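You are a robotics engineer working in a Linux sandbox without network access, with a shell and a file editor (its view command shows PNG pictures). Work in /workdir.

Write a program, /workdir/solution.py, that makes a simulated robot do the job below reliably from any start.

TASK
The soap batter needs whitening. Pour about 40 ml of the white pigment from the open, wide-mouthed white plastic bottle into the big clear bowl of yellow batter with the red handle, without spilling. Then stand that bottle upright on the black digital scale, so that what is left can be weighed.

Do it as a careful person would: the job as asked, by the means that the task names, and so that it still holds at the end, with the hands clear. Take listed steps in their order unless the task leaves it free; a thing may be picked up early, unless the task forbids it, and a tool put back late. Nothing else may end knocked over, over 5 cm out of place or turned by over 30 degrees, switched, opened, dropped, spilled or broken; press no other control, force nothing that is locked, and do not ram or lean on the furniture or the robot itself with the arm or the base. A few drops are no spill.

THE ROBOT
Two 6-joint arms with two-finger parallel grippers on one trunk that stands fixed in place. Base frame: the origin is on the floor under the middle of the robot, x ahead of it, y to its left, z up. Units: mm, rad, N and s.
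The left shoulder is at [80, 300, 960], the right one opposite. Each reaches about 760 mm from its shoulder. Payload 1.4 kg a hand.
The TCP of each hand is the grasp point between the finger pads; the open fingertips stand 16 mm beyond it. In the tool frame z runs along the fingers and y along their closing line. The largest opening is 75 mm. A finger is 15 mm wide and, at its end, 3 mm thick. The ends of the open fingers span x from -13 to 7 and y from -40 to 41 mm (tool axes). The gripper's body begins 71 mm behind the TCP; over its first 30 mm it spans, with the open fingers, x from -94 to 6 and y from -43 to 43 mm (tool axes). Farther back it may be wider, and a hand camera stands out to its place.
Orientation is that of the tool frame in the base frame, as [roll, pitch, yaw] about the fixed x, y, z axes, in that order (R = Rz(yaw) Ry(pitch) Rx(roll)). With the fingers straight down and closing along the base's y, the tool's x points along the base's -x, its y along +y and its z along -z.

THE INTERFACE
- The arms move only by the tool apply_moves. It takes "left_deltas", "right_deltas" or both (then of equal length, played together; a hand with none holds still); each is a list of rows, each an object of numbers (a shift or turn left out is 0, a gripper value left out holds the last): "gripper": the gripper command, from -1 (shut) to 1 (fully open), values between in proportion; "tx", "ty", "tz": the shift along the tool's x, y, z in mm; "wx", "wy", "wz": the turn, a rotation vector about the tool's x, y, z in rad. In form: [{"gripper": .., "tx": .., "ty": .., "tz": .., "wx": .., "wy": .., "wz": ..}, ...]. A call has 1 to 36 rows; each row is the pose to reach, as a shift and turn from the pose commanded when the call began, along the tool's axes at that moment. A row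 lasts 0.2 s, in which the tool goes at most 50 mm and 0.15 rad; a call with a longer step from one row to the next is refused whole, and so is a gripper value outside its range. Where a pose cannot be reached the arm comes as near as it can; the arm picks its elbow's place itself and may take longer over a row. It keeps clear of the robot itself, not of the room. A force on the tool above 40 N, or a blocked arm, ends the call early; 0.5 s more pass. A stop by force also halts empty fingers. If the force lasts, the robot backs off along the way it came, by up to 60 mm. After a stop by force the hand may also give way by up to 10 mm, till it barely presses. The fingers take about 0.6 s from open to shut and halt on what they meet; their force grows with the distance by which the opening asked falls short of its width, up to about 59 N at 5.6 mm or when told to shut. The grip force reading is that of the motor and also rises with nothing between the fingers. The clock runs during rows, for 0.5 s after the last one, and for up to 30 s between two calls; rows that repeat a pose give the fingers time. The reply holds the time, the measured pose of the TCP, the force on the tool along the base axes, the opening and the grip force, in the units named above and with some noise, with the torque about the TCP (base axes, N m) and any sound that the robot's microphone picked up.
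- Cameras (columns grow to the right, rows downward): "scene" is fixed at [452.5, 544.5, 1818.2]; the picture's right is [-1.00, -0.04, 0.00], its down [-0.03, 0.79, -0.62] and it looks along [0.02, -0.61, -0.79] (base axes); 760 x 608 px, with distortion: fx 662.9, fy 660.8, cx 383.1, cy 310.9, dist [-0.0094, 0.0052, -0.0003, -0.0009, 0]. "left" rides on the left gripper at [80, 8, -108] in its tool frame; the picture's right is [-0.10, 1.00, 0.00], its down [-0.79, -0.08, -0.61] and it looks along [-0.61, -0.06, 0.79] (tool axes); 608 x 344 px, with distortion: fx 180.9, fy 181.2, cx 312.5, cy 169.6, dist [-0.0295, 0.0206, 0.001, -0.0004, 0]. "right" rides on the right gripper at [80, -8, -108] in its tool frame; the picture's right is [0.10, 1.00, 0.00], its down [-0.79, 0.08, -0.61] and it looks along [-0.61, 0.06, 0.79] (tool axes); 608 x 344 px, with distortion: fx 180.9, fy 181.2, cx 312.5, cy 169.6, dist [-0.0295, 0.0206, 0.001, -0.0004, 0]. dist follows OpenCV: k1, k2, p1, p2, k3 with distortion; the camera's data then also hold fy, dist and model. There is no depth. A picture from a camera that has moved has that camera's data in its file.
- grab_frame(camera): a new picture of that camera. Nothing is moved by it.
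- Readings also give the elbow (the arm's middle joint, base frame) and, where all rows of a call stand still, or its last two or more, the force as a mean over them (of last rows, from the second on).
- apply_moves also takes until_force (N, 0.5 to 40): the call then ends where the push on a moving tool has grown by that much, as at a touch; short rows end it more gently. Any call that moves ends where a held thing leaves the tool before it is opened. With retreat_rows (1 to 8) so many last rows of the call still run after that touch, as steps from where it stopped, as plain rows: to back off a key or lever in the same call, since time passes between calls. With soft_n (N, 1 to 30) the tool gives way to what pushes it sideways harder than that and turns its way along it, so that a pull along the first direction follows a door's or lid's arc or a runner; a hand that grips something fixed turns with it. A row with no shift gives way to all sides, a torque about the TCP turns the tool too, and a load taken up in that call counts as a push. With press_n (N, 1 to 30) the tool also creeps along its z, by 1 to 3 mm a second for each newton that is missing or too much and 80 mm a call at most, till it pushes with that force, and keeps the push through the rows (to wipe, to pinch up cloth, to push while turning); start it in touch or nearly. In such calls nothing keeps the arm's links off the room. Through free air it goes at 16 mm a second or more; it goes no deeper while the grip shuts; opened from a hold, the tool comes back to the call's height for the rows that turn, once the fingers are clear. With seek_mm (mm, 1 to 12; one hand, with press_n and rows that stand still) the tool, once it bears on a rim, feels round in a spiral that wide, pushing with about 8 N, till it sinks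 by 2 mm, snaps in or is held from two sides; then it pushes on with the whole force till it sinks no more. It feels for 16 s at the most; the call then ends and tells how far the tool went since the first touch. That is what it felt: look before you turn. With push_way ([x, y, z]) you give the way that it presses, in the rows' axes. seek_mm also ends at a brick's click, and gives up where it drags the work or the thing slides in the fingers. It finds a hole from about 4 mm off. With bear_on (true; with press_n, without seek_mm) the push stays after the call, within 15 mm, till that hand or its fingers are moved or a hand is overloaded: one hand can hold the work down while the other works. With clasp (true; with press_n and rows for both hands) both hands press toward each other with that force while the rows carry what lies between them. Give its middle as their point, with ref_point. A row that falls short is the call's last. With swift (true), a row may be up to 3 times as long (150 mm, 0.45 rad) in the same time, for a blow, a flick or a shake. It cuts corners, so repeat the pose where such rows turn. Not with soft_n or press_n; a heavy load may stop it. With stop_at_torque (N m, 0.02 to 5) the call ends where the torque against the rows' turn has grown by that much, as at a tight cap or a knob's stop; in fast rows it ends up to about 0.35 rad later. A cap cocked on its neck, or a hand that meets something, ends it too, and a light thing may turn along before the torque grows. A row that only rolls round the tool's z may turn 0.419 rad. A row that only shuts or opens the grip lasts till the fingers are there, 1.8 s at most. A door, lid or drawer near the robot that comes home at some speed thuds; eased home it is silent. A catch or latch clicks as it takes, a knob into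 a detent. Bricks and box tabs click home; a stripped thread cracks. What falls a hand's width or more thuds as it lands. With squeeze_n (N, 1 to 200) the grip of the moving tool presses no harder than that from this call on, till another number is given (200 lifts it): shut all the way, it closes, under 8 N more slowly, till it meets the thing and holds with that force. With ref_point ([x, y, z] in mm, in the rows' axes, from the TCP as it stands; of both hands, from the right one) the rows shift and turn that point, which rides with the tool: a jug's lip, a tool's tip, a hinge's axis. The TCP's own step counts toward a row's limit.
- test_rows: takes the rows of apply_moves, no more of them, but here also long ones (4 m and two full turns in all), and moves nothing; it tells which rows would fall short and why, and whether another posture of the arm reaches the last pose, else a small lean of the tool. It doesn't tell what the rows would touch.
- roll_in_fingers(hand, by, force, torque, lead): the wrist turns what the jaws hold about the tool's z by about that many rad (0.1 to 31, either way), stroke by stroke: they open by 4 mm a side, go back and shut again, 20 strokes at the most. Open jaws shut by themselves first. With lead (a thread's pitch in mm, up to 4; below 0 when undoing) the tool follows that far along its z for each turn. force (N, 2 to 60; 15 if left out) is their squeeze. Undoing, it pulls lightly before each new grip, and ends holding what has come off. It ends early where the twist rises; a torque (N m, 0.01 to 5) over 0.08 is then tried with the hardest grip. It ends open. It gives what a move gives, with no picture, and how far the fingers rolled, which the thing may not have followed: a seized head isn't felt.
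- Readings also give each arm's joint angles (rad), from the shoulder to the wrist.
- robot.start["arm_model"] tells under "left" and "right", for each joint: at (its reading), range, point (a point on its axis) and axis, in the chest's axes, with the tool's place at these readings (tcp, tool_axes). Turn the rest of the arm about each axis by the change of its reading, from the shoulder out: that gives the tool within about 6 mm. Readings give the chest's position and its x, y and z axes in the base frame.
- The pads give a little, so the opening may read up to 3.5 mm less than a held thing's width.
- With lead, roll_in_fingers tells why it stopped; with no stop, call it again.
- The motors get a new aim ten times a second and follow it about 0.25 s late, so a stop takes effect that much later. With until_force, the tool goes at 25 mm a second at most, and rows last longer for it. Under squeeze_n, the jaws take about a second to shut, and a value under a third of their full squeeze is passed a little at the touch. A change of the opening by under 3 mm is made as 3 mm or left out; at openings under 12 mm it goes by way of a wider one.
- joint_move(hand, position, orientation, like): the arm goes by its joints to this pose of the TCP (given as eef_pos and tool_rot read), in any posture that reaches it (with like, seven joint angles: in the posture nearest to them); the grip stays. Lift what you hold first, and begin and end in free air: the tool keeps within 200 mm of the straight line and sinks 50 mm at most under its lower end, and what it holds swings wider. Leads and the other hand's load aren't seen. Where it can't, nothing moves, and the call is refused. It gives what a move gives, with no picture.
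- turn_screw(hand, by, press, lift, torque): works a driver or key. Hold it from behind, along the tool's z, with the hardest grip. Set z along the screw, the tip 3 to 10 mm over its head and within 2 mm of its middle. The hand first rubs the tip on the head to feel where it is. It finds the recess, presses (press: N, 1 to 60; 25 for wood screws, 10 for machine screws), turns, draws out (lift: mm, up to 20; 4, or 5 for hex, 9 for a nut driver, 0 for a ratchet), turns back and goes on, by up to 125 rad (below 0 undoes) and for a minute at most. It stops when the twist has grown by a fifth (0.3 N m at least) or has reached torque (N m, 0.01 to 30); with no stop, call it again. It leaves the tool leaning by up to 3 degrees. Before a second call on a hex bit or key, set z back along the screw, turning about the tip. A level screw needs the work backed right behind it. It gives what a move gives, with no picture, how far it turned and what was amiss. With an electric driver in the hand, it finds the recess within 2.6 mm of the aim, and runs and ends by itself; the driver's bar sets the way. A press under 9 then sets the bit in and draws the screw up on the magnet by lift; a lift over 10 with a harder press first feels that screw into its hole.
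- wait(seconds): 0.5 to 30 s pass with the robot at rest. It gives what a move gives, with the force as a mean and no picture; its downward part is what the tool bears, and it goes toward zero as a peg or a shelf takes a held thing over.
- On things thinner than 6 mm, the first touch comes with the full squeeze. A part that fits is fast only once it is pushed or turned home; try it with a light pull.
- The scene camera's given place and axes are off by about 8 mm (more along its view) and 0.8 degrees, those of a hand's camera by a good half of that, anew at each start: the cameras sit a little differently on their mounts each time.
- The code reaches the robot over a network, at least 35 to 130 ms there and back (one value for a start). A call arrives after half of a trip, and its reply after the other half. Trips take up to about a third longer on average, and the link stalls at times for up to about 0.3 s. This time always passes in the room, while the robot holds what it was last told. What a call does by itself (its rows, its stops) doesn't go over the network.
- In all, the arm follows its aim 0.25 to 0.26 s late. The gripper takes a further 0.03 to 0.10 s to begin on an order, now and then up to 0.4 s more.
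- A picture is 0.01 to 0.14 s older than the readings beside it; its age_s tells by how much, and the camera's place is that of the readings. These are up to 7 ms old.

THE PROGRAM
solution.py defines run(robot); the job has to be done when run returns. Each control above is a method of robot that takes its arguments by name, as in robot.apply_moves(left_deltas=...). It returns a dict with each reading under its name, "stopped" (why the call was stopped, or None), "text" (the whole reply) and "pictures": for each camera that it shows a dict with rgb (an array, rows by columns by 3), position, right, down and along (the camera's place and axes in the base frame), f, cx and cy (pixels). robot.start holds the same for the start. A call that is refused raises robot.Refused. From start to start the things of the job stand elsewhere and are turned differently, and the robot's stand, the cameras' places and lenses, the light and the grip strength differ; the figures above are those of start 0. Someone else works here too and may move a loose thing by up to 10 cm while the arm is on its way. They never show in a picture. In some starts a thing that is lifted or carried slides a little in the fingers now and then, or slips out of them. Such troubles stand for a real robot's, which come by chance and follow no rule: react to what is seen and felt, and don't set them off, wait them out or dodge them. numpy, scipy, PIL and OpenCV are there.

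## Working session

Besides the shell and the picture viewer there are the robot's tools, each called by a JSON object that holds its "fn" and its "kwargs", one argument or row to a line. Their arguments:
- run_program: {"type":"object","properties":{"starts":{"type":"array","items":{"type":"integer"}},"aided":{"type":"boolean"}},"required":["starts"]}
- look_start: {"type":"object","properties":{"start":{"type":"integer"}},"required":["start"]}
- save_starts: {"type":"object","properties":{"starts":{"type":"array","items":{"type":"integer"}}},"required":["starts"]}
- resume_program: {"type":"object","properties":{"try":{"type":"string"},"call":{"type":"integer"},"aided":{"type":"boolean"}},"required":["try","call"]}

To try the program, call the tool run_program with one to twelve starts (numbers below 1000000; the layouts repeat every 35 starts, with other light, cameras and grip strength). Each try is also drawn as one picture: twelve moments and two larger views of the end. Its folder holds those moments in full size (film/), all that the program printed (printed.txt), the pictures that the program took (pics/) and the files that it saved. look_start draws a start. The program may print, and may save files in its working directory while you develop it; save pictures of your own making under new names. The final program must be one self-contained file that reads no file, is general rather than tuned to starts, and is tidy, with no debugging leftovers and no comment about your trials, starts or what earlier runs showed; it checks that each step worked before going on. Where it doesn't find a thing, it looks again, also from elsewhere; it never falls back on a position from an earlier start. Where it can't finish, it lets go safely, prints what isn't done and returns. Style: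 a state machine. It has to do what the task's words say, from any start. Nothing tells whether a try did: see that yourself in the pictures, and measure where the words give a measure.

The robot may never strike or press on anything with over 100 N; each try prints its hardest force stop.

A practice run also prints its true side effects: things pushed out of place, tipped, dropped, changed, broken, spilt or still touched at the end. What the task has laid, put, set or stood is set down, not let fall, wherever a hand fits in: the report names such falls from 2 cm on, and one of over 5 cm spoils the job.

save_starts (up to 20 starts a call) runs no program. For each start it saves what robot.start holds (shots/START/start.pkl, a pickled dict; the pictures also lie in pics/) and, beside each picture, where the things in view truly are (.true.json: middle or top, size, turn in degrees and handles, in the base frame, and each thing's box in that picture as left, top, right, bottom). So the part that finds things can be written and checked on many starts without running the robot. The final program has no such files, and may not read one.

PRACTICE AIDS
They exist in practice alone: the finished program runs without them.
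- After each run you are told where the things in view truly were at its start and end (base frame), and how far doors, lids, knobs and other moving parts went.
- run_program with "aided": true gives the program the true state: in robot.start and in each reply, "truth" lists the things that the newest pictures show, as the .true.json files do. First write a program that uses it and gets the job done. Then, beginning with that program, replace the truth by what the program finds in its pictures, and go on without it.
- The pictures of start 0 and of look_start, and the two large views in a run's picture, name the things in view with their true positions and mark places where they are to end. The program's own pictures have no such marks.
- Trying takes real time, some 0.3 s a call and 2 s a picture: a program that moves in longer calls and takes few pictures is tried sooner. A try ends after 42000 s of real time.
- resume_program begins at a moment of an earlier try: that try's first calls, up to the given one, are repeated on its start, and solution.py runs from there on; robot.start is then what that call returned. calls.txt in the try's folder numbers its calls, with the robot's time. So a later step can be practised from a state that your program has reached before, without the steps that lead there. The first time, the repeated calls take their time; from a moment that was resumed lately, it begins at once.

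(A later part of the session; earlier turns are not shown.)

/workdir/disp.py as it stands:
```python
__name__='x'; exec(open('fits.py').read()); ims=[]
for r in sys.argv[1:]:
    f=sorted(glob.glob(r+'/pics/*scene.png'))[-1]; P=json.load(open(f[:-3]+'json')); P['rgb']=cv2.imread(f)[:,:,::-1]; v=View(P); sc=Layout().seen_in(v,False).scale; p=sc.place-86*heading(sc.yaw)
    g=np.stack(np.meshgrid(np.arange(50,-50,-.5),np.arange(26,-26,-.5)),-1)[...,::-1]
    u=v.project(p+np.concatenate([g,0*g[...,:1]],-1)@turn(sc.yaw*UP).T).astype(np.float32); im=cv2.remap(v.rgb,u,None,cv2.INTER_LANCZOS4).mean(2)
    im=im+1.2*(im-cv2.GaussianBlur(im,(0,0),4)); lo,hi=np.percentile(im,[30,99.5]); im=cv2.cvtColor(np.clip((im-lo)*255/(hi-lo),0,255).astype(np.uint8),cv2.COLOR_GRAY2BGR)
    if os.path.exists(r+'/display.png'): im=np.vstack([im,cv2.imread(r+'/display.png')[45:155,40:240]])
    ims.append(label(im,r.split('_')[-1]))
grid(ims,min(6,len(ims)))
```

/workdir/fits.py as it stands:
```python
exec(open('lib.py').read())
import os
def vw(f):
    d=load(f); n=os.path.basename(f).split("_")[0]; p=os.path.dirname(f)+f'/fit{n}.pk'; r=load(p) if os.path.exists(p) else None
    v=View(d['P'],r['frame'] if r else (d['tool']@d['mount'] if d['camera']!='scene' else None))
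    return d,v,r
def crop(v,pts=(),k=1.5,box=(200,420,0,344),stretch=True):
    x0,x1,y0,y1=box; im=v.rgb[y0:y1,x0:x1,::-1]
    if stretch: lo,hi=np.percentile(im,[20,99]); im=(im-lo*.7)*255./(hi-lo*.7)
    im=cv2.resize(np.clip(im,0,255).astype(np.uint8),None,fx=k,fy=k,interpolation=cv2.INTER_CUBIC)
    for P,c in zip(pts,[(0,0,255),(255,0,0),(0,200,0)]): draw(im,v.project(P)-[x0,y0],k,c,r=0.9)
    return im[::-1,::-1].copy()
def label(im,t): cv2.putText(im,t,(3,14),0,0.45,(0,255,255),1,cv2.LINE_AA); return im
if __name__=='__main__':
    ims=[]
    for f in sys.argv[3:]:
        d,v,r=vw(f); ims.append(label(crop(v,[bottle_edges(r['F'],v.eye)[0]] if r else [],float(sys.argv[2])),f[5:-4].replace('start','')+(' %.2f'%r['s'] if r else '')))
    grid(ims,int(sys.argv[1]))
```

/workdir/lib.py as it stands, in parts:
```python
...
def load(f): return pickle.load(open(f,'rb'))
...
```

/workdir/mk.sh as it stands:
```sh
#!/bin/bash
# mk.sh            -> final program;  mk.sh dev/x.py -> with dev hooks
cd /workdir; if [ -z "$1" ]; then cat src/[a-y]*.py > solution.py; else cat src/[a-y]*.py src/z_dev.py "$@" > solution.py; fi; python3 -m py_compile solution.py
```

View /workdir/pics/m.png

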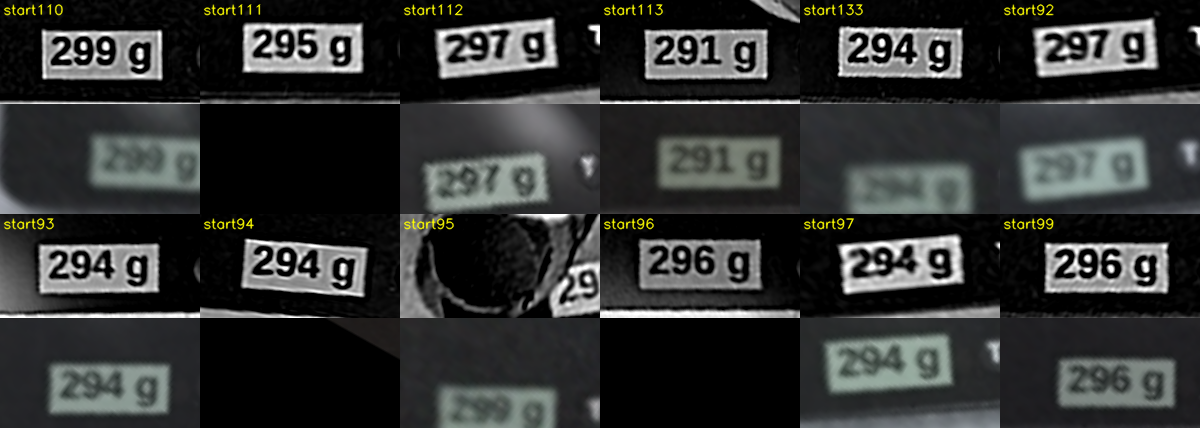

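```bash
cd /workdir && grep -E "^(PLAN|PICK|LAYOUT)" runs/034_start94/log.txt | cut -c1-220; python3 - <<'E'
import pickle,numpy as np
np.set_printoptions(precision=3,suppress=True,linewidth=200)
L=pickle.load(open('runs/034_start94/moves.pk','rb'))
for m in L:
    if 100<m['t']<136: print(m['who'],round(m['t'],1),'goal',m['goals'][-1],'q',m['q'],'sag',np.ravel(m['sag']))
E
grep -n "127\.\|12[0-9]\." runs/034_start94/calls.txt | cut -c1-300 | head; grep -h "^release 1[0-9]" runs/03[34]_*/log.txt | cut -c1-150 | awk '{print}' | sed 's/dR.*dq/dq/' | head -50
```

```text
LAYOUT bowl [ 684. -116. 1030.] 0 s1.43 scale [604. 176. 918.] 0 s2.29 bottle [479. -13. 900.] 0 s1.51
PICK right pitch 15 h 81 offset [ 9.5 -9.3 14.5] skew [3.1 0.1 0. ]
PLAN pitch 19 tcp [ 1.2 -0.7 78.1] side 65 cost 1.3
PLAN pitch 17 tcp [ 1.4 -0.7 78.3] Stand(place=array([597.6, 155.3, 918. ]), yaw=np.float64(0.8793375414346288), cost=np.float64(5.0121846967914685))
LAYOUT bowl [ 684. -120. 1030.] 0 s1.74 scale [604. 180. 918.] 5 s2.22 bottle [588. 156. 918.] 0 s1.57
PICK left pitch 22 h 75 offset [ 9.3 -8.1  3.3] skew [3.  1.5 0. ]
PLAN pitch 25 tcp [ 1.6 -0.4 76.3] Stand(place=array([621.9, 181.6, 918. ]), yaw=np.float64(-0.20281590279912015), cost=np.float64(0.0))
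LAYOUT bowl [ 684. -120. 1030.] 0 s1.74 scale [604. 180. 918.] 5 s2.20 bottle [626. 176. 918.] 0 s1.52
set_down 100.4 goal [ 0.672  0.818  0.48   0.664 -0.173 -0.13 ] q [ 0.665  0.842  0.416  0.696 -0.178 -0.133] sag [ 0.    -0.024 -0.016 -0.062 -0.002 -0.001]
lower 104.6 goal [ 0.676  1.023  0.48   0.475 -0.164 -0.142] q [ 0.676  1.004  0.497  0.468 -0.165 -0.139] sag [-0.    -0.026 -0.017 -0.061 -0.002 -0.002]
lower 105.8 goal [ 0.676  1.036  0.48   0.462 -0.164 -0.142] q [ 0.676  1.031  0.457  0.484 -0.166 -0.138] sag [ 0.    -0.026 -0.017 -0.061 -0.002 -0.002]
lower 106.9 goal [ 0.676  1.048  0.48   0.449 -0.164 -0.142] q [ 0.675  1.025  0.507  0.444 -0.165 -0.139] sag [-0.    -0.026 -0.017 -0.061 -0.002 -0.002]
lower 108.1 goal [ 0.676  1.061  0.48   0.436 -0.164 -0.142] q [ 0.675  1.047  0.474  0.452 -0.165 -0.139] sag [-0.    -0.026 -0.017 -0.061 -0.002 -0.002]
lower 109.2 goal [ 0.676  1.074  0.48   0.424 -0.164 -0.142] q [ 0.675  1.077  0.466  0.433 -0.165 -0.139] sag [-0.    -0.026 -0.017 -0.061 -0.002 -0.002]
lower 110.4 goal [ 0.676  1.086  0.48   0.411 -0.164 -0.142] q [ 0.676  1.072  0.477  0.418 -0.163 -0.139] sag [-0.    -0.026 -0.017 -0.061 -0.002 -0.002]
lower 111.5 goal [ 0.676  1.099  0.48   0.399 -0.164 -0.142] q [ 0.677  1.078  0.484  0.407 -0.165 -0.139] sag [-0.    -0.026 -0.017 -0.061 -0.002 -0.002]
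lower 112.7 goal [ 0.676  1.111  0.48   0.386 -0.164 -0.142] q [ 0.676  1.089  0.492  0.39  -0.164 -0.139] sag [-0.    -0.026 -0.017 -0.061 -0.002 -0.002]
lower 113.9 goal [ 0.676  1.124  0.48   0.374 -0.164 -0.142] q [ 0.677  1.097  0.507  0.364 -0.165 -0.139] sag [-0.    -0.026 -0.017 -0.061 -0.002 -0.002]
lower 115.1 goal [ 0.676  1.136  0.48   0.362 -0.164 -0.142] q [ 0.677  1.136  0.446  0.384 -0.162 -0.139] sag [-0.    -0.026 -0.017 -0.061 -0.002 -0.002]
lower 116.2 goal [ 0.676  1.148  0.48   0.349 -0.164 -0.142] q [ 0.677  1.131  0.475  0.354 -0.163 -0.139] sag [-0.    -0.027 -0.017 -0.061 -0.002 -0.002]
lower 117.4 goal [ 0.676  1.16   0.48   0.337 -0.164 -0.142] q [ 0.677  1.159  0.437  0.36  -0.165 -0.139] sag [-0.    -0.027 -0.017 -0.061 -0.002 -0.002]
lower 118.6 goal [ 0.676  1.173  0.48   0.325 -0.164 -0.142] q [ 0.677  1.16   0.457  0.304 -0.163 -0.138] sag [-0.    -0.027 -0.017 -0.061 -0.002 -0.002]
lower 119.7 goal [ 0.676  1.185  0.48   0.313 -0.164 -0.142] q [ 0.678  1.187  0.411  0.322 -0.164 -0.138] sag [-0.    -0.027 -0.017 -0.061 -0.002 -0.002]
release 121.5 goal [ 0.678  1.187  0.411  0.322 -0.164 -0.138] q [ 0.677  1.174  0.442  0.293 -0.164 -0.137] sag [ 0. -0. -0. -0. -0. -0.]
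release 123.2 goal [ 0.678  1.187  0.411  0.322 -0.164 -0.138] q [ 0.679  1.22   0.381  0.352 -0.163 -0.137] sag [0]
release 127.3 goal [ 0.634  0.555  1.433 -0.065 -0.205 -0.154] q [ 0.642  0.574  1.483 -0.07  -0.196 -0.146] sag [0]
recover 128.8 goal [ 0.642  0.574  1.483 -0.07  -0.196 -0.146] q [ 0.641  0.574  1.472 -0.071 -0.196 -0.146] sag [0]
recover 130.4 goal [ 0.634  0.555  1.433 -0.065 -0.205 -0.154] q [ 0.635  0.575  1.402 -0.06  -0.205 -0.15 ] sag [0]
recover 135.1 goal [-0.048  0.378  0.989  0.841 -0.109 -0.086] q [-0.046  0.383  0.981  0.818 -0.122 -0.08 ] sag [0]
75:75 121.5 s apply_moves
76:76 123.2 s apply_moves
77:77 127.3 s apply_moves
78:78 128.8 s apply_moves
release 14 t=236.6 [ 381.   -94.3 1063.6] dp [2.4 1.5 1.2] dq [ 0 -5  4  9 -1  0] F [3.2 2.2 2.1] op 74.6  
release 14 t=343.7 [ 480.6   81.9 1039.3] dp [ 0.5  1.4 -6.4] dq [ -1 -15  12 -15   2   0] F [4.3 4.  1.3] op 74.9  
release 14 t=223.5 [ 371.9  121.3 1033.5] dp [ 1.5 -1.5  2. ] dq [ 0 -4  5  6 -3 -1] F [ 1.9 -0.9  0.9] op 74.6  
release 14 t=485.7 [ 388.    34.1 1036.6] dp [3.1 2.3 0.3] dq [  1 -12  10   8   0   0] F [2.7 3.  1.9] op 74.9  
release 14 t=553.7 [ 476.6  234.6 1061.4] dp [ 3.2 -1.1  1.5] dq [  3 -10   6  12   3  -8] F [ 3.3 -0.2  1.1] op 74.6  
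release 14 t=173.6 [ 470.3  110.  1036.4] dp [ 2.2  1.2 -6. ] dq [  2 -19  18 -16   5   0] F [4.6 5.4 0.9] op 74.8  
release 14 t=142.5 [ 530.5   79.7 1035.2] dp [ 1.4 -0.2 -8.3] dq [  3 -17  12 -19   4   0] F [5.4 3.6 1. ] op 74.6  
release 14 t=138.9 [ 513.7   47.1 1043.6] dp [ 0.6  2.9 -7.1] dq [ -6 -15   2   2 -11  -9] F [4.8 4.  0.9] op 74.9  
release 14 t=157.4 [ 507.    92.6 1033.5] dp [-0.1  2.1 -6.6] dq [ -4 -16  15 -19  -5  -7] F [4.1 4.5 1.9] op 74.6  
release 14 t=182.5 [ 514.5   38.1 1033.4] dp [ 1.2  2.7 -7.4] dq [ -6 -18  11  -9 -12  -7] F [5.1 3.5 1.7] op 74.5  
release 14 t=273.6 [ 485.5   74.  1049.8] dp [ 1.4  1.4 -7.1] dq [ -1 -18  10  -9  -4  -1] F [4.5 3.2 2.1] op 74.5  
release 14 t=181.7 [ 459.8  -22.5 1015.8] dp [ 3.   1.7 -1.9] dq [  1 -14   1  20   1  -1] F [3.4 2.1 0.1] op 75.0  
release 14 t=255.4 [ 505.3  203.6 1033.9] dp [ 3.8 -0.8  0.2] dq [  0 -13   5  17  -1   1] F [ 4.3 -1.1  0.2] op 75.0  
release 14 t=357.1 [ 391.8   14.8 1059.6] dp [ 2.1  2.4 -1.7] dq [ 0 -9  2 10  1  2] F [4.2 3.5 3.5] op 74.9  
release 14 t=517.6 [ 475.   226.1 1031. ] dp [ 3.5 -1.5 -0.7] dq [  3 -15   5  15   2   4] F [ 3.1 -1.   0. ] op 74.9  
release 14 t=145.6 [ 530.3   66.  1035.6] dp [ 1.4  0.5 -8. ] dq [  0 -17   9 -11  -1  -2] F [3.9 3.7 0.7] op 74.9  
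release 14 t=170.1 [ 423.3   64.6 1014. ] dp [ 2.9  2.6 -0.7] dq [  0 -15  10   9   1   0] F [2.8 2.7 0.7] op 74.9  
release 14 t=239.5 [ 517.8  306.5 1037.6] dp [ 3.1 -0.1  0.3] dq [ -3 -10   6   9  -8  -2] F [ 4.3 -0.2  1. ] op 74.5  
release 14 t=123.0 [ 520.3   62.4 1022.7] dp [ 0.2  2.3 -8.3] dq [ -5 -17   9 -12  -8  -9] F [ 2.4  2.  -1.4] op 74.9  
release 14 t=129.9 [ 498.3   23.8 1036.8] dp [ 1.6  0.9 -6.2] dq [  1 -14   3   1   1   0] F [5.8 3.2 0.9] op 75.1  
release 14 t=223.1 [ 384.6  124.5 1031.3] dp [ 3.9 -0.1  0.9] dq [ -5 -12   7  10  -1   3] F [ 2.9 -1.8  1.3] op 74.5  
release 14 t=328.9 [ 501.7  132.1 1020.3] dp [ -1.3   2.  -12.2] dq [ -5 -18   2  -9  -5  -3] F [4.6 4.7 0.1] op 74.9  
release 14 t=103.0 [ 526.7   -0.3 1036.9] dp [ 2.1  3.1 -4.5] dq [ -5 -15   3  12  -7  -8] F [3.7 2.8 0.3] op 74.9  
release 14 t=169.1 [ 499.1   81.2 1041.1] dp [ 1.1  0.7 -4.2] dq [  1 -12  11 -12   4   0] F [3.  3.5 1.7] op 74.8  
release 15 t=127.3 [519.9  73.4 997.1] dp [ -8.5  -1.7 -33.1] dq [0 0 0 0 0 0] F [-6.9 -5.  -2.2] op 74.6 stopped in row 15 (right
release 14 t=195.3 [ 526.9  200.  1034.8] dp [ 1.5 -1.6  0.5] dq [ 3 -6  7  0  2  1] F [ 3.6 -0.8 -0.9] op 74.9  
release 14 t=124.0 [ 483.2   93.4 1046.3] dp [ 1.4  0.9 -8.7] dq [  1 -17   5  -5   1   0] F [5.  4.1 1.6] op 74.9  
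release 14 t=158.2 [ 377.1   -2.7 1019. ] dp [3.1 2.9 0.9] dq [  0 -15  12   8  -1  -4] F [2.4 4.  0.2] op 75.1  
release 14 t=226.0 [ 464.4  232.6 1033.3] dp [ 2.6 -0.6  3.4] dq [ 2 -5  8  8  4  0] F [ 5.2 -0.2  0.5] op 75.1  
release 14 t=121.0 [ 495.2   64.9 1041.8] dp [ 2.1  1.1 -4.6] dq [  1 -17  14 -10   1   1] F [6.6 4.7 1.6] op 74.8  
release 14 t=164.2 [ 511.6   42.4 1028.5] dp [ 0.   2.3 -7. ] dq [ -5 -14   4  -5  -7  -9] F [4.3 4.1 0.9] op 75.1  
```

```bash
cd /workdir && ls runs/034_start94 | head -80 | tr '\n' ' '; ls runs/034_start94/film; cat runs/034_start94/printed.txt
```

```text
001_s_survey.scene.pkl 002_s_confirm.scene.pkl 003_r_aim.sight_bottle.pkl 004_s_confirm.scene.pkl 005_r_approach.sight_bottle.pkl 006_r_approach.sight_bottle.pkl 007_r_approach.sight_bottle.pkl 008_r_carry.pkl 009_s_confirm.scene.pkl 010_r_measure.pkl 011_r_measure.pkl 012_r_measure.pkl 013_r_measure.pkl 014_r_measure.pkl 015_s_confirm.scene.pkl 016_r_measure.pkl 017_r_measure.pkl 018_r_measure.pkl 019_r_measure.pkl 020_s_confirm.scene.pkl 021_r_measure.pkl 022_r_measure.pkl 023_r_measure.pkl 024_r_measure.pkl 025_r_carry.pkl 026_s_confirm.scene.pkl 027_s_confirm.scene.pkl 028_r_lower.pkl 029_s_survey.scene.pkl 030_s_confirm.scene.pkl 031_l_aim.sight_bottle.pkl 032_s_confirm.scene.pkl 033_l_approach.sight_bottle.pkl 034_l_approach.sight_bottle.pkl 035_l_approach.sight_bottle.pkl 036_l_carry.pkl 037_s_confirm.scene.pkl 038_s_confirm.scene.pkl 039_l_lower.pkl 040_l_release.pkl 041_s_survey.scene.pkl 042_l_display.pkl calls.txt display.png film film.png fit003.pk fit005.pk fit006.pk fit007.pk fit008.pk fit010.pk fit011.pk fit012.pk fit013.pk fit014.pk fit016.pk fit017.pk fit018.pk fit019.pk fit021.pk fit022.pk fit023.pk fit024.pk fit025.pk fit028.pk fit031.pk fit033.pk fit034.pk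 fit035.pk fit036.pk fit039.pk fit040.pk log.txt moves.pk pics printed.txt solution.py 00_0s.png
01_15s.png
02_35s.png
03_48s.png
04_68s.png
05_80s.png
06_100s.png
07_112s.png
08_140s.png
09_160s.png
10_190s.png
11_208s.png
Trouble: the right hand was stopped: stopped in row 15 (right hand): the arm was blocked; the commanded pose is now the measured one.
About 39 ml of pigment have been poured.
The bottle stands on the scale.
```

View /workdir/runs/034_start94/film.png

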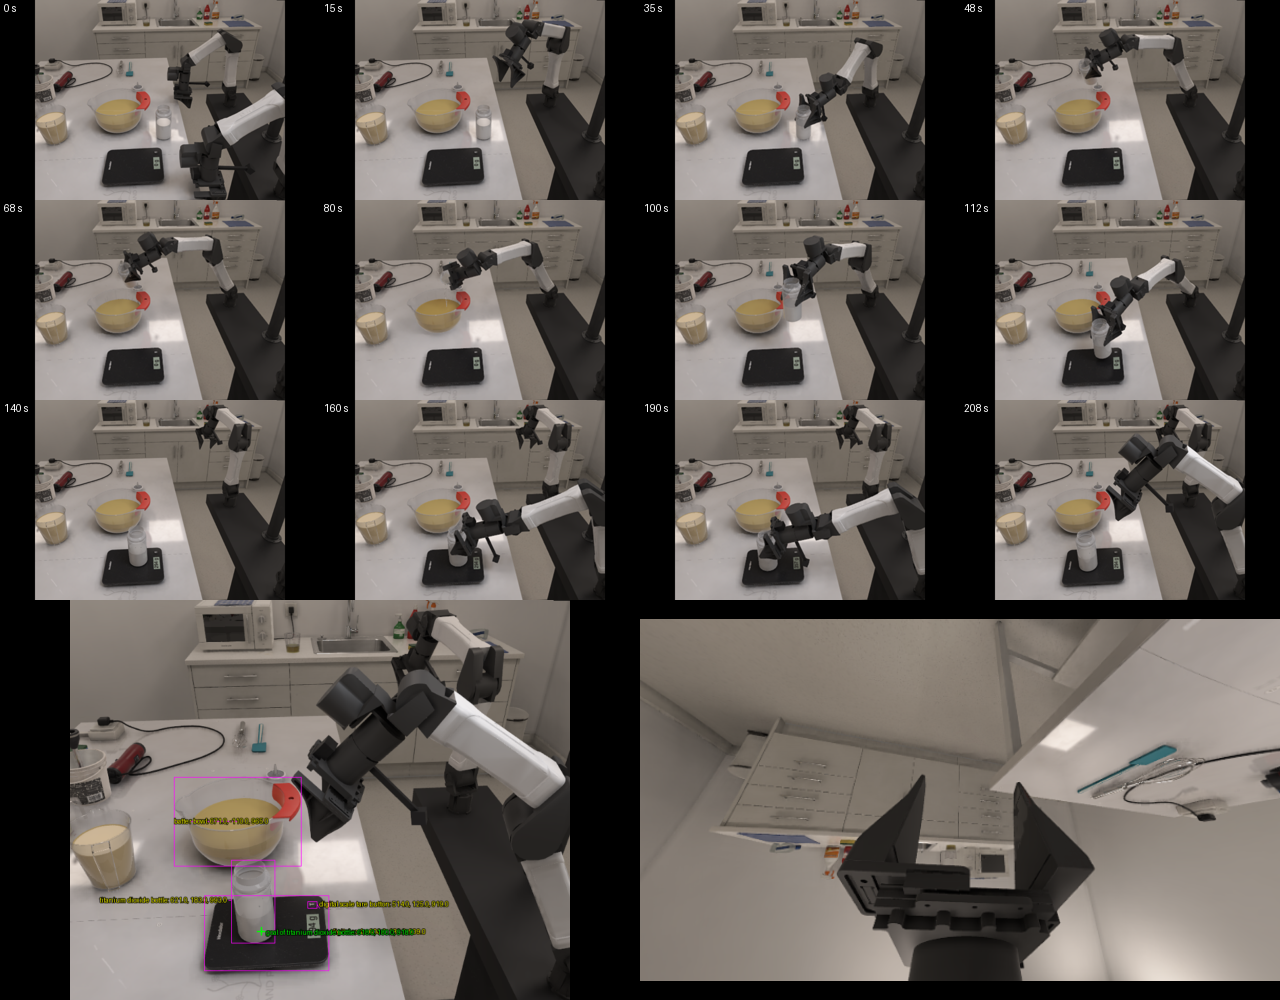

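```bash
cd /workdir && ./mk.sh && cp solution.py final_b.py && wc -l solution.py && awk 'length>120{print FILENAME": "FNR}' solution.py; grep -n -i -E "open\(|pickle|truth|imwrite|trial|start [0-9]|debug|TODO|earlier run" solution.py; python3 - <<'E'
import ast,re,collections
src=open('/workdir/solution.py').read(); t=ast.parse(src)
names=collections.Counter(re.findall(r'[A-Za-z_]\w*',src))
defs=[n.name for n in ast.walk(t) if isinstance(n,(ast.FunctionDef,ast.ClassDef))]
consts=[x.id for n in t.body if isinstance(n,ast.Assign) for tg in n.targets for x in ast.walk(tg) if isinstance(x,ast.Name)]
imps=[(a.asname or a.name) for n in t.body if isinstance(n,(ast.Import,ast.ImportFrom)) for a in n.names]
print('unused:',[d for d in defs+consts+imps if names[d]<2 and not d.startswith('__')])
print('dups:',[k for k,v in collections.Counter([n.name for n in t.body if isinstance(n,(ast.FunctionDef,ast.ClassDef))]+consts).items() if v>1])
print('blank runs:',len(re.findall(r'\n{4,}',src)))
E
grep -n "^ *#" solution.py
```

```text
1473 solution.py
unused: []
dups: []
blank runs: 0
37:# --------------------------------------------------------------------------- geometry
94:# --------------------------------------------------------------------------- arm geometry
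163:# Balls (x, y, z, radius) that cover the hand in the tool frame, and the bottle in its own.
183:# --------------------------------------------------------------------------- pictures
295:# --------------------------------------------------------------------------- bowl and scale
390:# --------------------------------------------------------------------------- fingers and bottle
432:# The bottle's outline (radius, height, slope) and its round edges (radius, height, half arc, sign).
530:# --------------------------------------------------------------------------- pigment
684:# --------------------------------------------------------------------------- planning
686:# Grips as (pitch, height). From the low ones the hand's camera sees the bottle's foot, which the gauge goes by.
917:# --------------------------------------------------------------------------- moving
1152:# --------------------------------------------------------------------------- the job
1182:    # ---- what the states share
1244:    # ---- the states
```

{"fn": "run_program", "kwargs": {
  "starts": [30,31,32,33,34,501,502,503,504,505]
}}

```text
start 30: the program ran to its end; ended at 171 s after 105 calls; force stops 0; side effects: none; picture: runs/035_start30/film.png
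truly, at the start (base frame, mm): titanium dioxide bottle middle [634.0, 91.0, 975.0], turned -84.0 degrees; batter bowl middle [592.0, -149.0, 965.0], turned -129.0 degrees; digital scale pan top [568.0, 230.0, 918.0], turned -90.0 degrees; digital scale tare button middle [464.0, 175.0, 919.0], slid to -0.0 (shut 0.0, open 2.0); digital scale middle [550.0, 230.0, 909.0], turned -90.0 degrees; nozzle cap middle [550.0, -400.0, 926.0], turned -90.0 degrees
truly, at the end (base frame, mm): titanium dioxide bottle middle [544.0, 209.0, 993.0], turned -54.0 degrees; batter bowl middle [592.0, -149.0, 965.0], turned -129.0 degrees; digital scale pan top [568.0, 230.0, 918.0], turned -90.0 degrees
truly, parts that move: digital scale tare button slides from 0 (shut) to 2 (open) mm: -0 at the start, -0 to -0 on the way, -0 at the end
About 42 ml of pigment have been poured.
The bottle stands on the scale.

start 31: the program ran to its end; ended at 256 s after 144 calls; force stops 0; side effects: none; picture: runs/035_start31/film.png
truly, at the start (base frame, mm): titanium dioxide bottle middle [670.0, 13.0, 975.0], turned -102.0 degrees; batter bowl middle [555.0, -200.0, 965.0], turned 93.0 degrees; digital scale pan top [568.0, 180.0, 918.0], turned -90.0 degrees; digital scale tare button middle [464.0, 125.0, 919.0], slid to -0.0 (shut 0.0, open 2.0); digital scale middle [550.0, 180.0, 909.0], turned -90.0 degrees; nozzle cap middle [550.0, -450.0, 926.0], turned -90.0 degrees
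truly, at the end (base frame, mm): titanium dioxide bottle middle [570.0, 174.0, 993.0], turned -124.0 degrees; batter bowl middle [555.0, -200.0, 965.0], turned 93.0 degrees; digital scale pan top [568.0, 180.0, 918.0], turned -90.0 degrees
truly, parts that move: digital scale tare button slides from 0 (shut) to 2 (open) mm: -0 at the start, -0 to -0 on the way, -0 at the end
Trouble: the right hand was stopped: stopped in row 9 (right hand): the held thing left the tool; the commanded pose is now the measured one.
About 39 ml of pigment have been poured.
The bottle stands on the scale.

start 32: the program ran to its end; ended at 166 s after 98 calls; force stops 0; side effects: none; picture: runs/035_start32/film.png
truly, at the start (base frame, mm): titanium dioxide bottle middle [590.0, -51.0, 975.0], turned 75.0 degrees; batter bowl middle [614.0, -266.0, 965.0], turned -4.0 degrees; digital scale pan top [568.0, 130.0, 918.0], turned -90.0 degrees; digital scale tare button middle [464.0, 75.0, 919.0], slid to -0.0 (shut 0.0, open 2.0); digital scale middle [550.0, 130.0, 909.0], turned -90.0 degrees; nozzle cap middle [550.0, -500.0, 926.0], turned -90.0 degrees
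truly, at the end (base frame, mm): titanium dioxide bottle middle [569.0, 141.0, 993.0], turned 91.0 degrees; batter bowl middle [614.0, -266.0, 965.0], turned -4.0 degrees
truly, parts that move: digital scale tare button slides from 0 (shut) to 2 (open) mm: -0 at the start, -0 to -0 on the way, -0 at the end
About 38 ml of pigment have been poured.
The bottle stands on the scale.

start 33: the program ran to its end; ended at 184 s after 107 calls; force stops 0; side effects: none; picture: runs/035_start33/film.png
truly, at the start (base frame, mm): titanium dioxide bottle middle [550.0, -60.0, 975.0], turned -90.0 degrees; batter bowl middle [660.0, -265.0, 965.0], turned 94.0 degrees; digital scale pan top [568.0, 80.0, 918.0], turned -90.0 degrees; digital scale tare button middle [464.0, 25.0, 919.0], slid to -0.0 (shut 0.0, open 2.0); nozzle cap middle [550.0, -550.0, 926.0], turned -90.0 degrees; digital scale middle [550.0, 80.0, 909.0], turned -90.0 degrees
truly, at the end (base frame, mm): titanium dioxide bottle middle [568.0, 66.0, 993.0], turned -70.0 degrees; batter bowl middle [660.0, -265.0, 965.0], turned 94.0 degrees; nozzle cap middle [550.0, -550.0, 926.0], turned -90.0 degrees
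truly, parts that move: digital scale tare button slides from 0 (shut) to 2 (open) mm: -0 at the start, -0 to -0 on the way, -0 at the end
Trouble: the right hand was stopped: stopped in row 9 (right hand): the held thing left the tool; the commanded pose is now the measured one.
About 38 ml of pigment have been poured.
The bottle stands on the scale.

start 34: the program ran to its end; ended at 439 s after 252 calls; force stops 0; side effects: none; picture: runs/035_start34/film.png
truly, at the start (base frame, mm): titanium dioxide bottle middle [432.0, 76.0, 975.0], turned -1.0 degrees; batter bowl middle [604.0, -164.0, 965.0], turned 128.0 degrees; digital scale pan top [568.0, 230.0, 918.0], turned -90.0 degrees; digital scale tare button middle [464.0, 175.0, 919.0], slid to -0.0 (shut 0.0, open 2.0); digital scale middle [550.0, 230.0, 909.0], turned -90.0 degrees; nozzle cap middle [550.0, -400.0, 926.0], turned -90.0 degrees
truly, at the end (base frame, mm): titanium dioxide bottle middle [576.0, 217.0, 993.0], turned 28.0 degrees; batter bowl middle [604.0, -164.0, 965.0], turned 128.0 degrees; digital scale pan top [568.0, 230.0, 918.0], turned -90.0 degrees
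truly, parts that move: digital scale tare button slides from 0 (shut) to 2 (open) mm: -0 at the start, -0 to -0 on the way, -0 at the end
Trouble: the right hand was stopped: stopped in row 11 (right hand): the held thing left the tool; the commanded pose is now the measured one.
Trouble: the right hand was stopped: stopped in row 9 (right hand): the held thing left the tool; the commanded pose is now the measured one.
About 41 ml of pigment have been poured.
The bottle stands on the scale.

start 501: the program ran to its end; ended at 152 s after 85 calls; force stops 0; side effects: none; picture: runs/035_start501/film.png
truly, at the start (base frame, mm): titanium dioxide bottle middle [550.0, -60.0, 975.0], turned -90.0 degrees; batter bowl middle [552.0, -313.0, 965.0], turned -173.0 degrees; digital scale pan top [568.0, 80.0, 918.0], turned -90.0 degrees; digital scale tare button middle [464.0, 25.0, 919.0], slid to -0.0 (shut 0.0, open 2.0); nozzle cap middle [550.0, -550.0, 926.0], turned -90.0 degrees; digital scale middle [550.0, 80.0, 909.0], turned -90.0 degrees
truly, at the end (base frame, mm): titanium dioxide bottle middle [571.0, 79.0, 993.0], turned -80.0 degrees; batter bowl middle [552.0, -313.0, 965.0], turned -173.0 degrees; nozzle cap middle [550.0, -550.0, 926.0], turned -90.0 degrees
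truly, parts that move: digital scale tare button slides from 0 (shut) to 2 (open) mm: -0 at the start, -0 to -0 on the way, -0 at the end
About 39 ml of pigment have been poured.
The bottle stands on the scale.

start 502: the program ran to its end; ended at 158 s after 89 calls; force stops 0; side effects: none; picture: runs/035_start502/film.png
truly, at the start (base frame, mm): titanium dioxide bottle middle [600.0, -10.0, 975.0], turned -90.0 degrees; batter bowl middle [630.0, -225.0, 965.0], turned 0.0 degrees; digital scale pan top [618.0, 130.0, 918.0], turned -90.0 degrees; digital scale tare button middle [514.0, 75.0, 919.0], slid to -0.0 (shut 0.0, open 2.0); digital scale middle [600.0, 130.0, 909.0], turned -90.0 degrees; nozzle cap middle [600.0, -500.0, 926.0], turned -90.0 degrees
truly, at the end (base frame, mm): titanium dioxide bottle middle [604.0, 121.0, 993.0], turned -70.0 degrees; batter bowl middle [630.0, -225.0, 965.0], turned 0.0 degrees; digital scale pan top [618.0, 130.0, 918.0], turned -90.0 degrees
truly, parts that move: digital scale tare button slides from 0 (shut) to 2 (open) mm: -0 at the start, -0 to -0 on the way, -0 at the end
About 38 ml of pigment have been poured.
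The bottle stands on the scale.

start 503: the program ran to its end; ended at 149 s after 87 calls; force stops 0; side effects: none; picture: runs/035_start503/film.png
truly, at the start (base frame, mm): titanium dioxide bottle middle [441.0, -8.0, 975.0], turned -2.0 degrees; batter bowl middle [605.0, -242.0, 965.0], turned 76.0 degrees; digital scale pan top [568.0, 130.0, 918.0], turned -90.0 degrees; digital scale tare button middle [464.0, 75.0, 919.0], slid to -0.0 (shut 0.0, open 2.0); digital scale middle [550.0, 130.0, 909.0], turned -90.0 degrees; nozzle cap middle [550.0, -500.0, 926.0], turned -90.0 degrees
truly, at the end (base frame, mm): titanium dioxide bottle middle [568.0, 132.0, 993.0], turned 14.0 degrees; batter bowl middle [605.0, -242.0, 965.0], turned 76.0 degrees; digital scale pan top [568.0, 130.0, 918.0], turned -90.0 degrees; nozzle cap middle [550.0, -500.0, 926.0], turned -90.0 degrees
truly, parts that move: digital scale tare button slides from 0 (shut) to 2 (open) mm: -0 at the start, -0 to -0 on the way, -0 at the end
About 40 ml of pigment have been poured.
The bottle stands on the scale.

start 504: the program ran to its end; ended at 165 s after 100 calls; force stops 0; side effects: none; picture: runs/035_start504/film.png
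truly, at the start (base frame, mm): titanium dioxide bottle middle [600.0, -60.0, 975.0], turned -90.0 degrees; batter bowl middle [681.0, -291.0, 965.0], turned 107.0 degrees; digital scale pan top [618.0, 80.0, 918.0], turned -90.0 degrees; digital scale tare button middle [514.0, 25.0, 919.0], slid to -0.0 (shut 0.0, open 2.0); digital scale middle [600.0, 80.0, 909.0], turned -90.0 degrees; nozzle cap middle [600.0, -550.0, 926.0], turned -90.0 degrees
truly, at the end (base frame, mm): titanium dioxide bottle middle [620.0, 79.0, 993.0], turned -79.0 degrees; batter bowl middle [681.0, -291.0, 965.0], turned 107.0 degrees; digital scale pan top [618.0, 80.0, 918.0], turned -90.0 degrees
truly, parts that move: digital scale tare button slides from 0 (shut) to 2 (open) mm: -0 at the start, -0 to -0 on the way, -0 at the end
About 41 ml of pigment have been poured.
The bottle stands on the scale.

start 505: the program ran to its end; ended at 236 s after 140 calls; force stops 0; side effects: none; picture: runs/035_start505/film.png
truly, at the start (base frame, mm): titanium dioxide bottle middle [600.0, -10.0, 975.0], turned -90.0 degrees; batter bowl middle [637.0, -247.0, 965.0], turned 5.0 degrees; digital scale pan top [618.0, 130.0, 918.0], turned -90.0 degrees; digital scale tare button middle [514.0, 75.0, 919.0], slid to -0.0 (shut 0.0, open 2.0); digital scale middle [600.0, 130.0, 909.0], turned -90.0 degrees; nozzle cap middle [600.0, -500.0, 926.0], turned -90.0 degrees
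truly, at the end (base frame, mm): titanium dioxide bottle middle [623.0, 124.0, 993.0], turned -56.0 degrees; batter bowl middle [637.0, -247.0, 965.0], turned 5.0 degrees; digital scale pan top [618.0, 130.0, 918.0], turned -90.0 degrees
truly, parts that move: digital scale tare button slides from 0 (shut) to 2 (open) mm: -0 at the start, -0 to -0 on the way, -0 at the end
About 41 ml of pigment have been poured.
The bottle stands on the scale.
```

```bash
cd /workdir && cmp solution.py final_b.py && python3 disp.py runs/035_* && echo ok
```

```text
ok
```

View /workdir/pics/m.png

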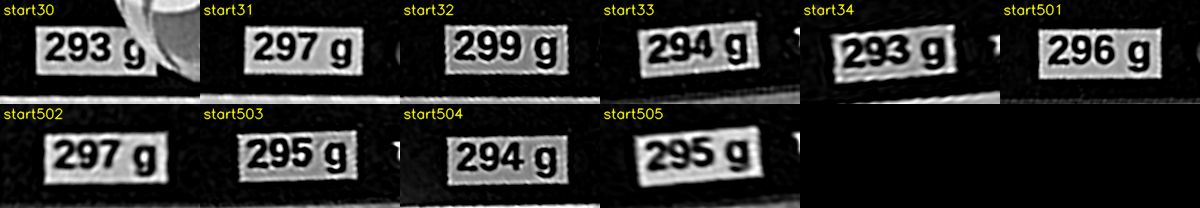

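View /workdir/runs/035_start34/film.png

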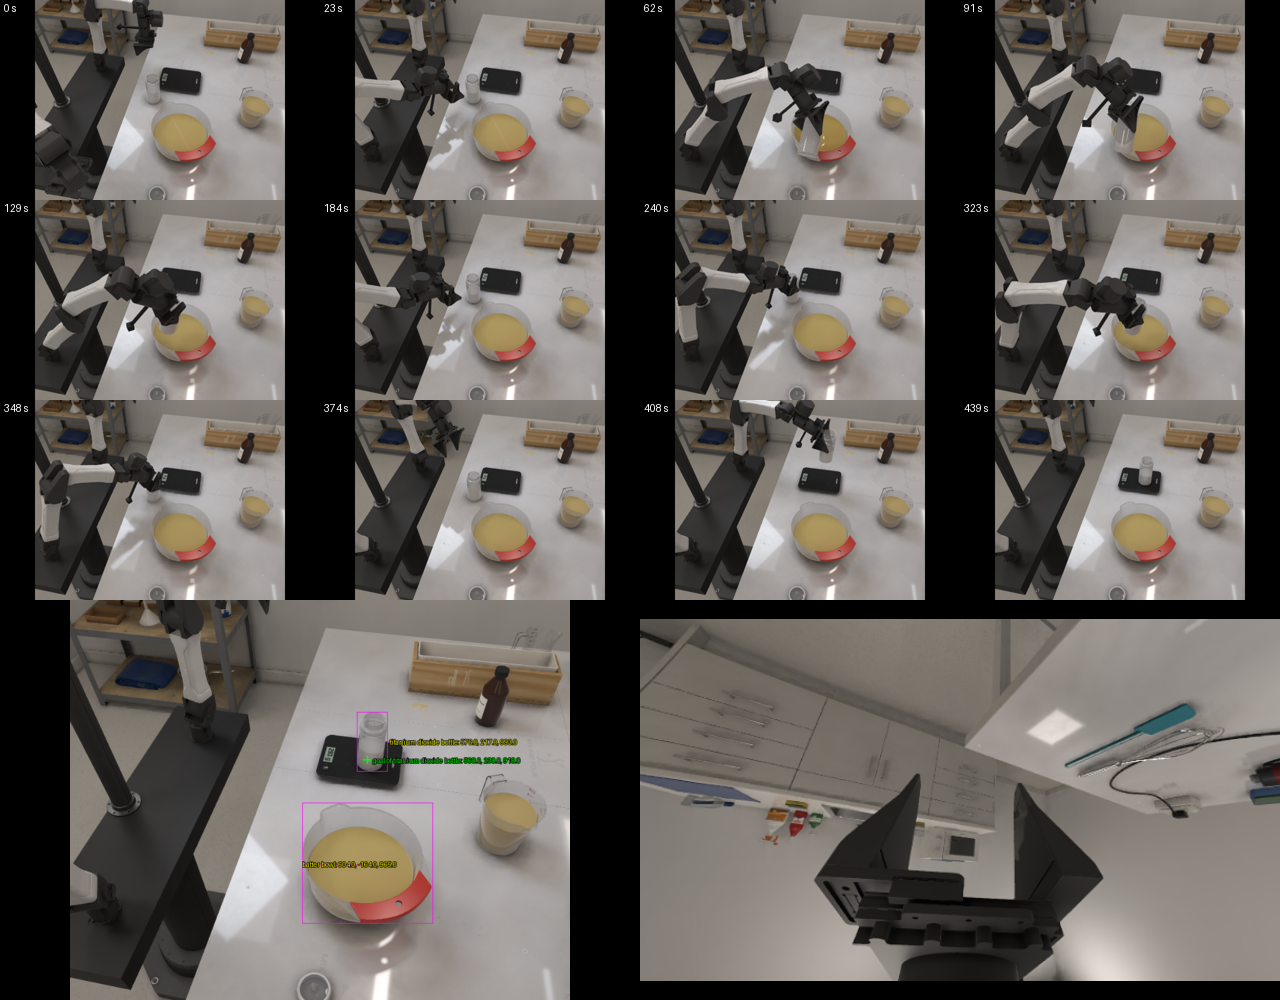

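```bash
cd /workdir && python3 - <<'E'
import cv2,glob,numpy as np
T=[]
for s in (30,31,32,33,34,501,502,503,504,505):
    im=cv2.imread(f'runs/035_start{s}/film.png')[600:1000,70:570].copy(); cv2.putText(im,str(s),(5,25),0,.8,(0,255,255),2); T.append(im)
T+= [T[0]*0]*2
cv2.imwrite('pics/ends.png',np.vstack([np.hstack(T[i:i+4]) for i in (0,4,8)]))
E
```

```text
(no output)
```

View /workdir/pics/ends.png

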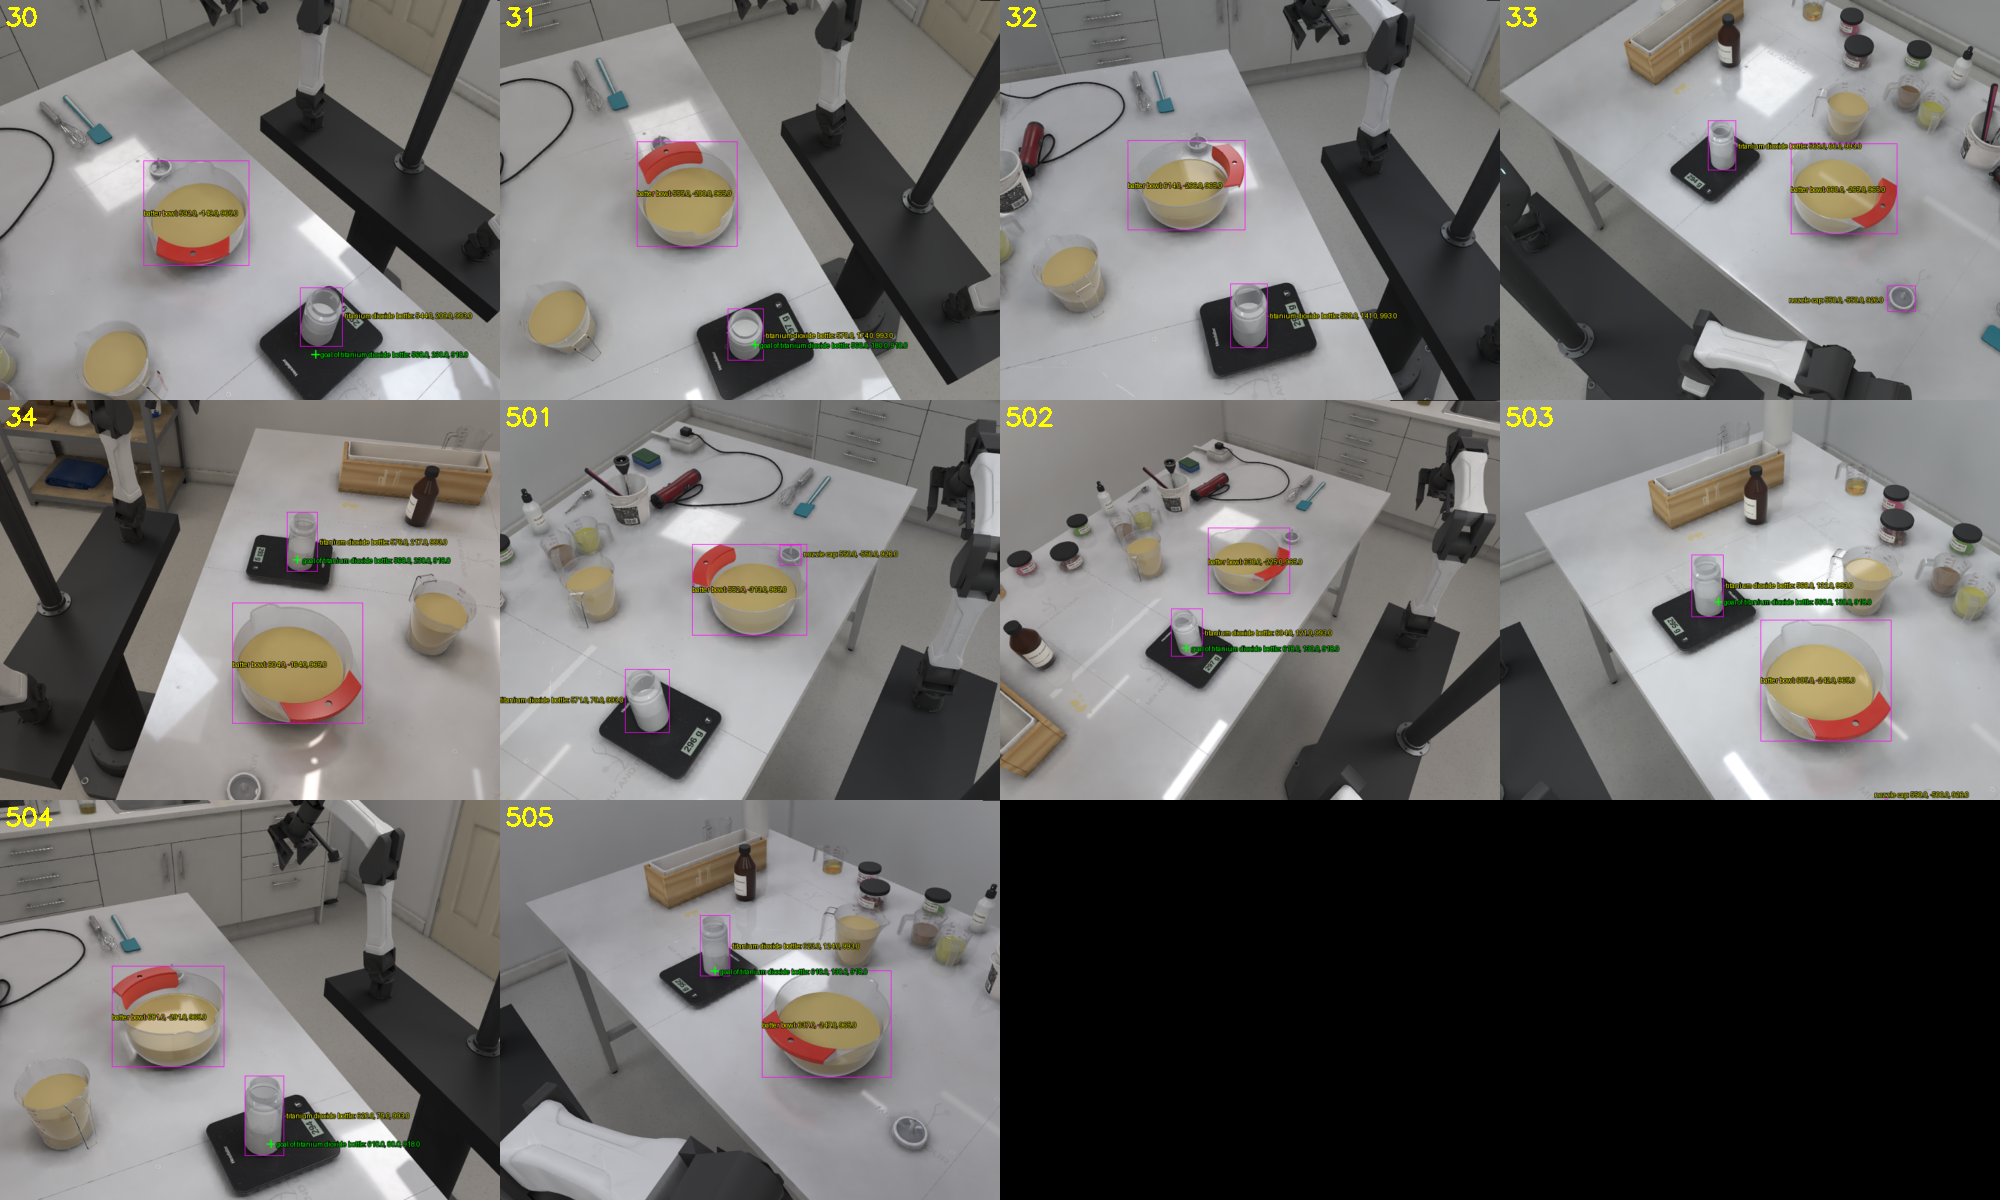

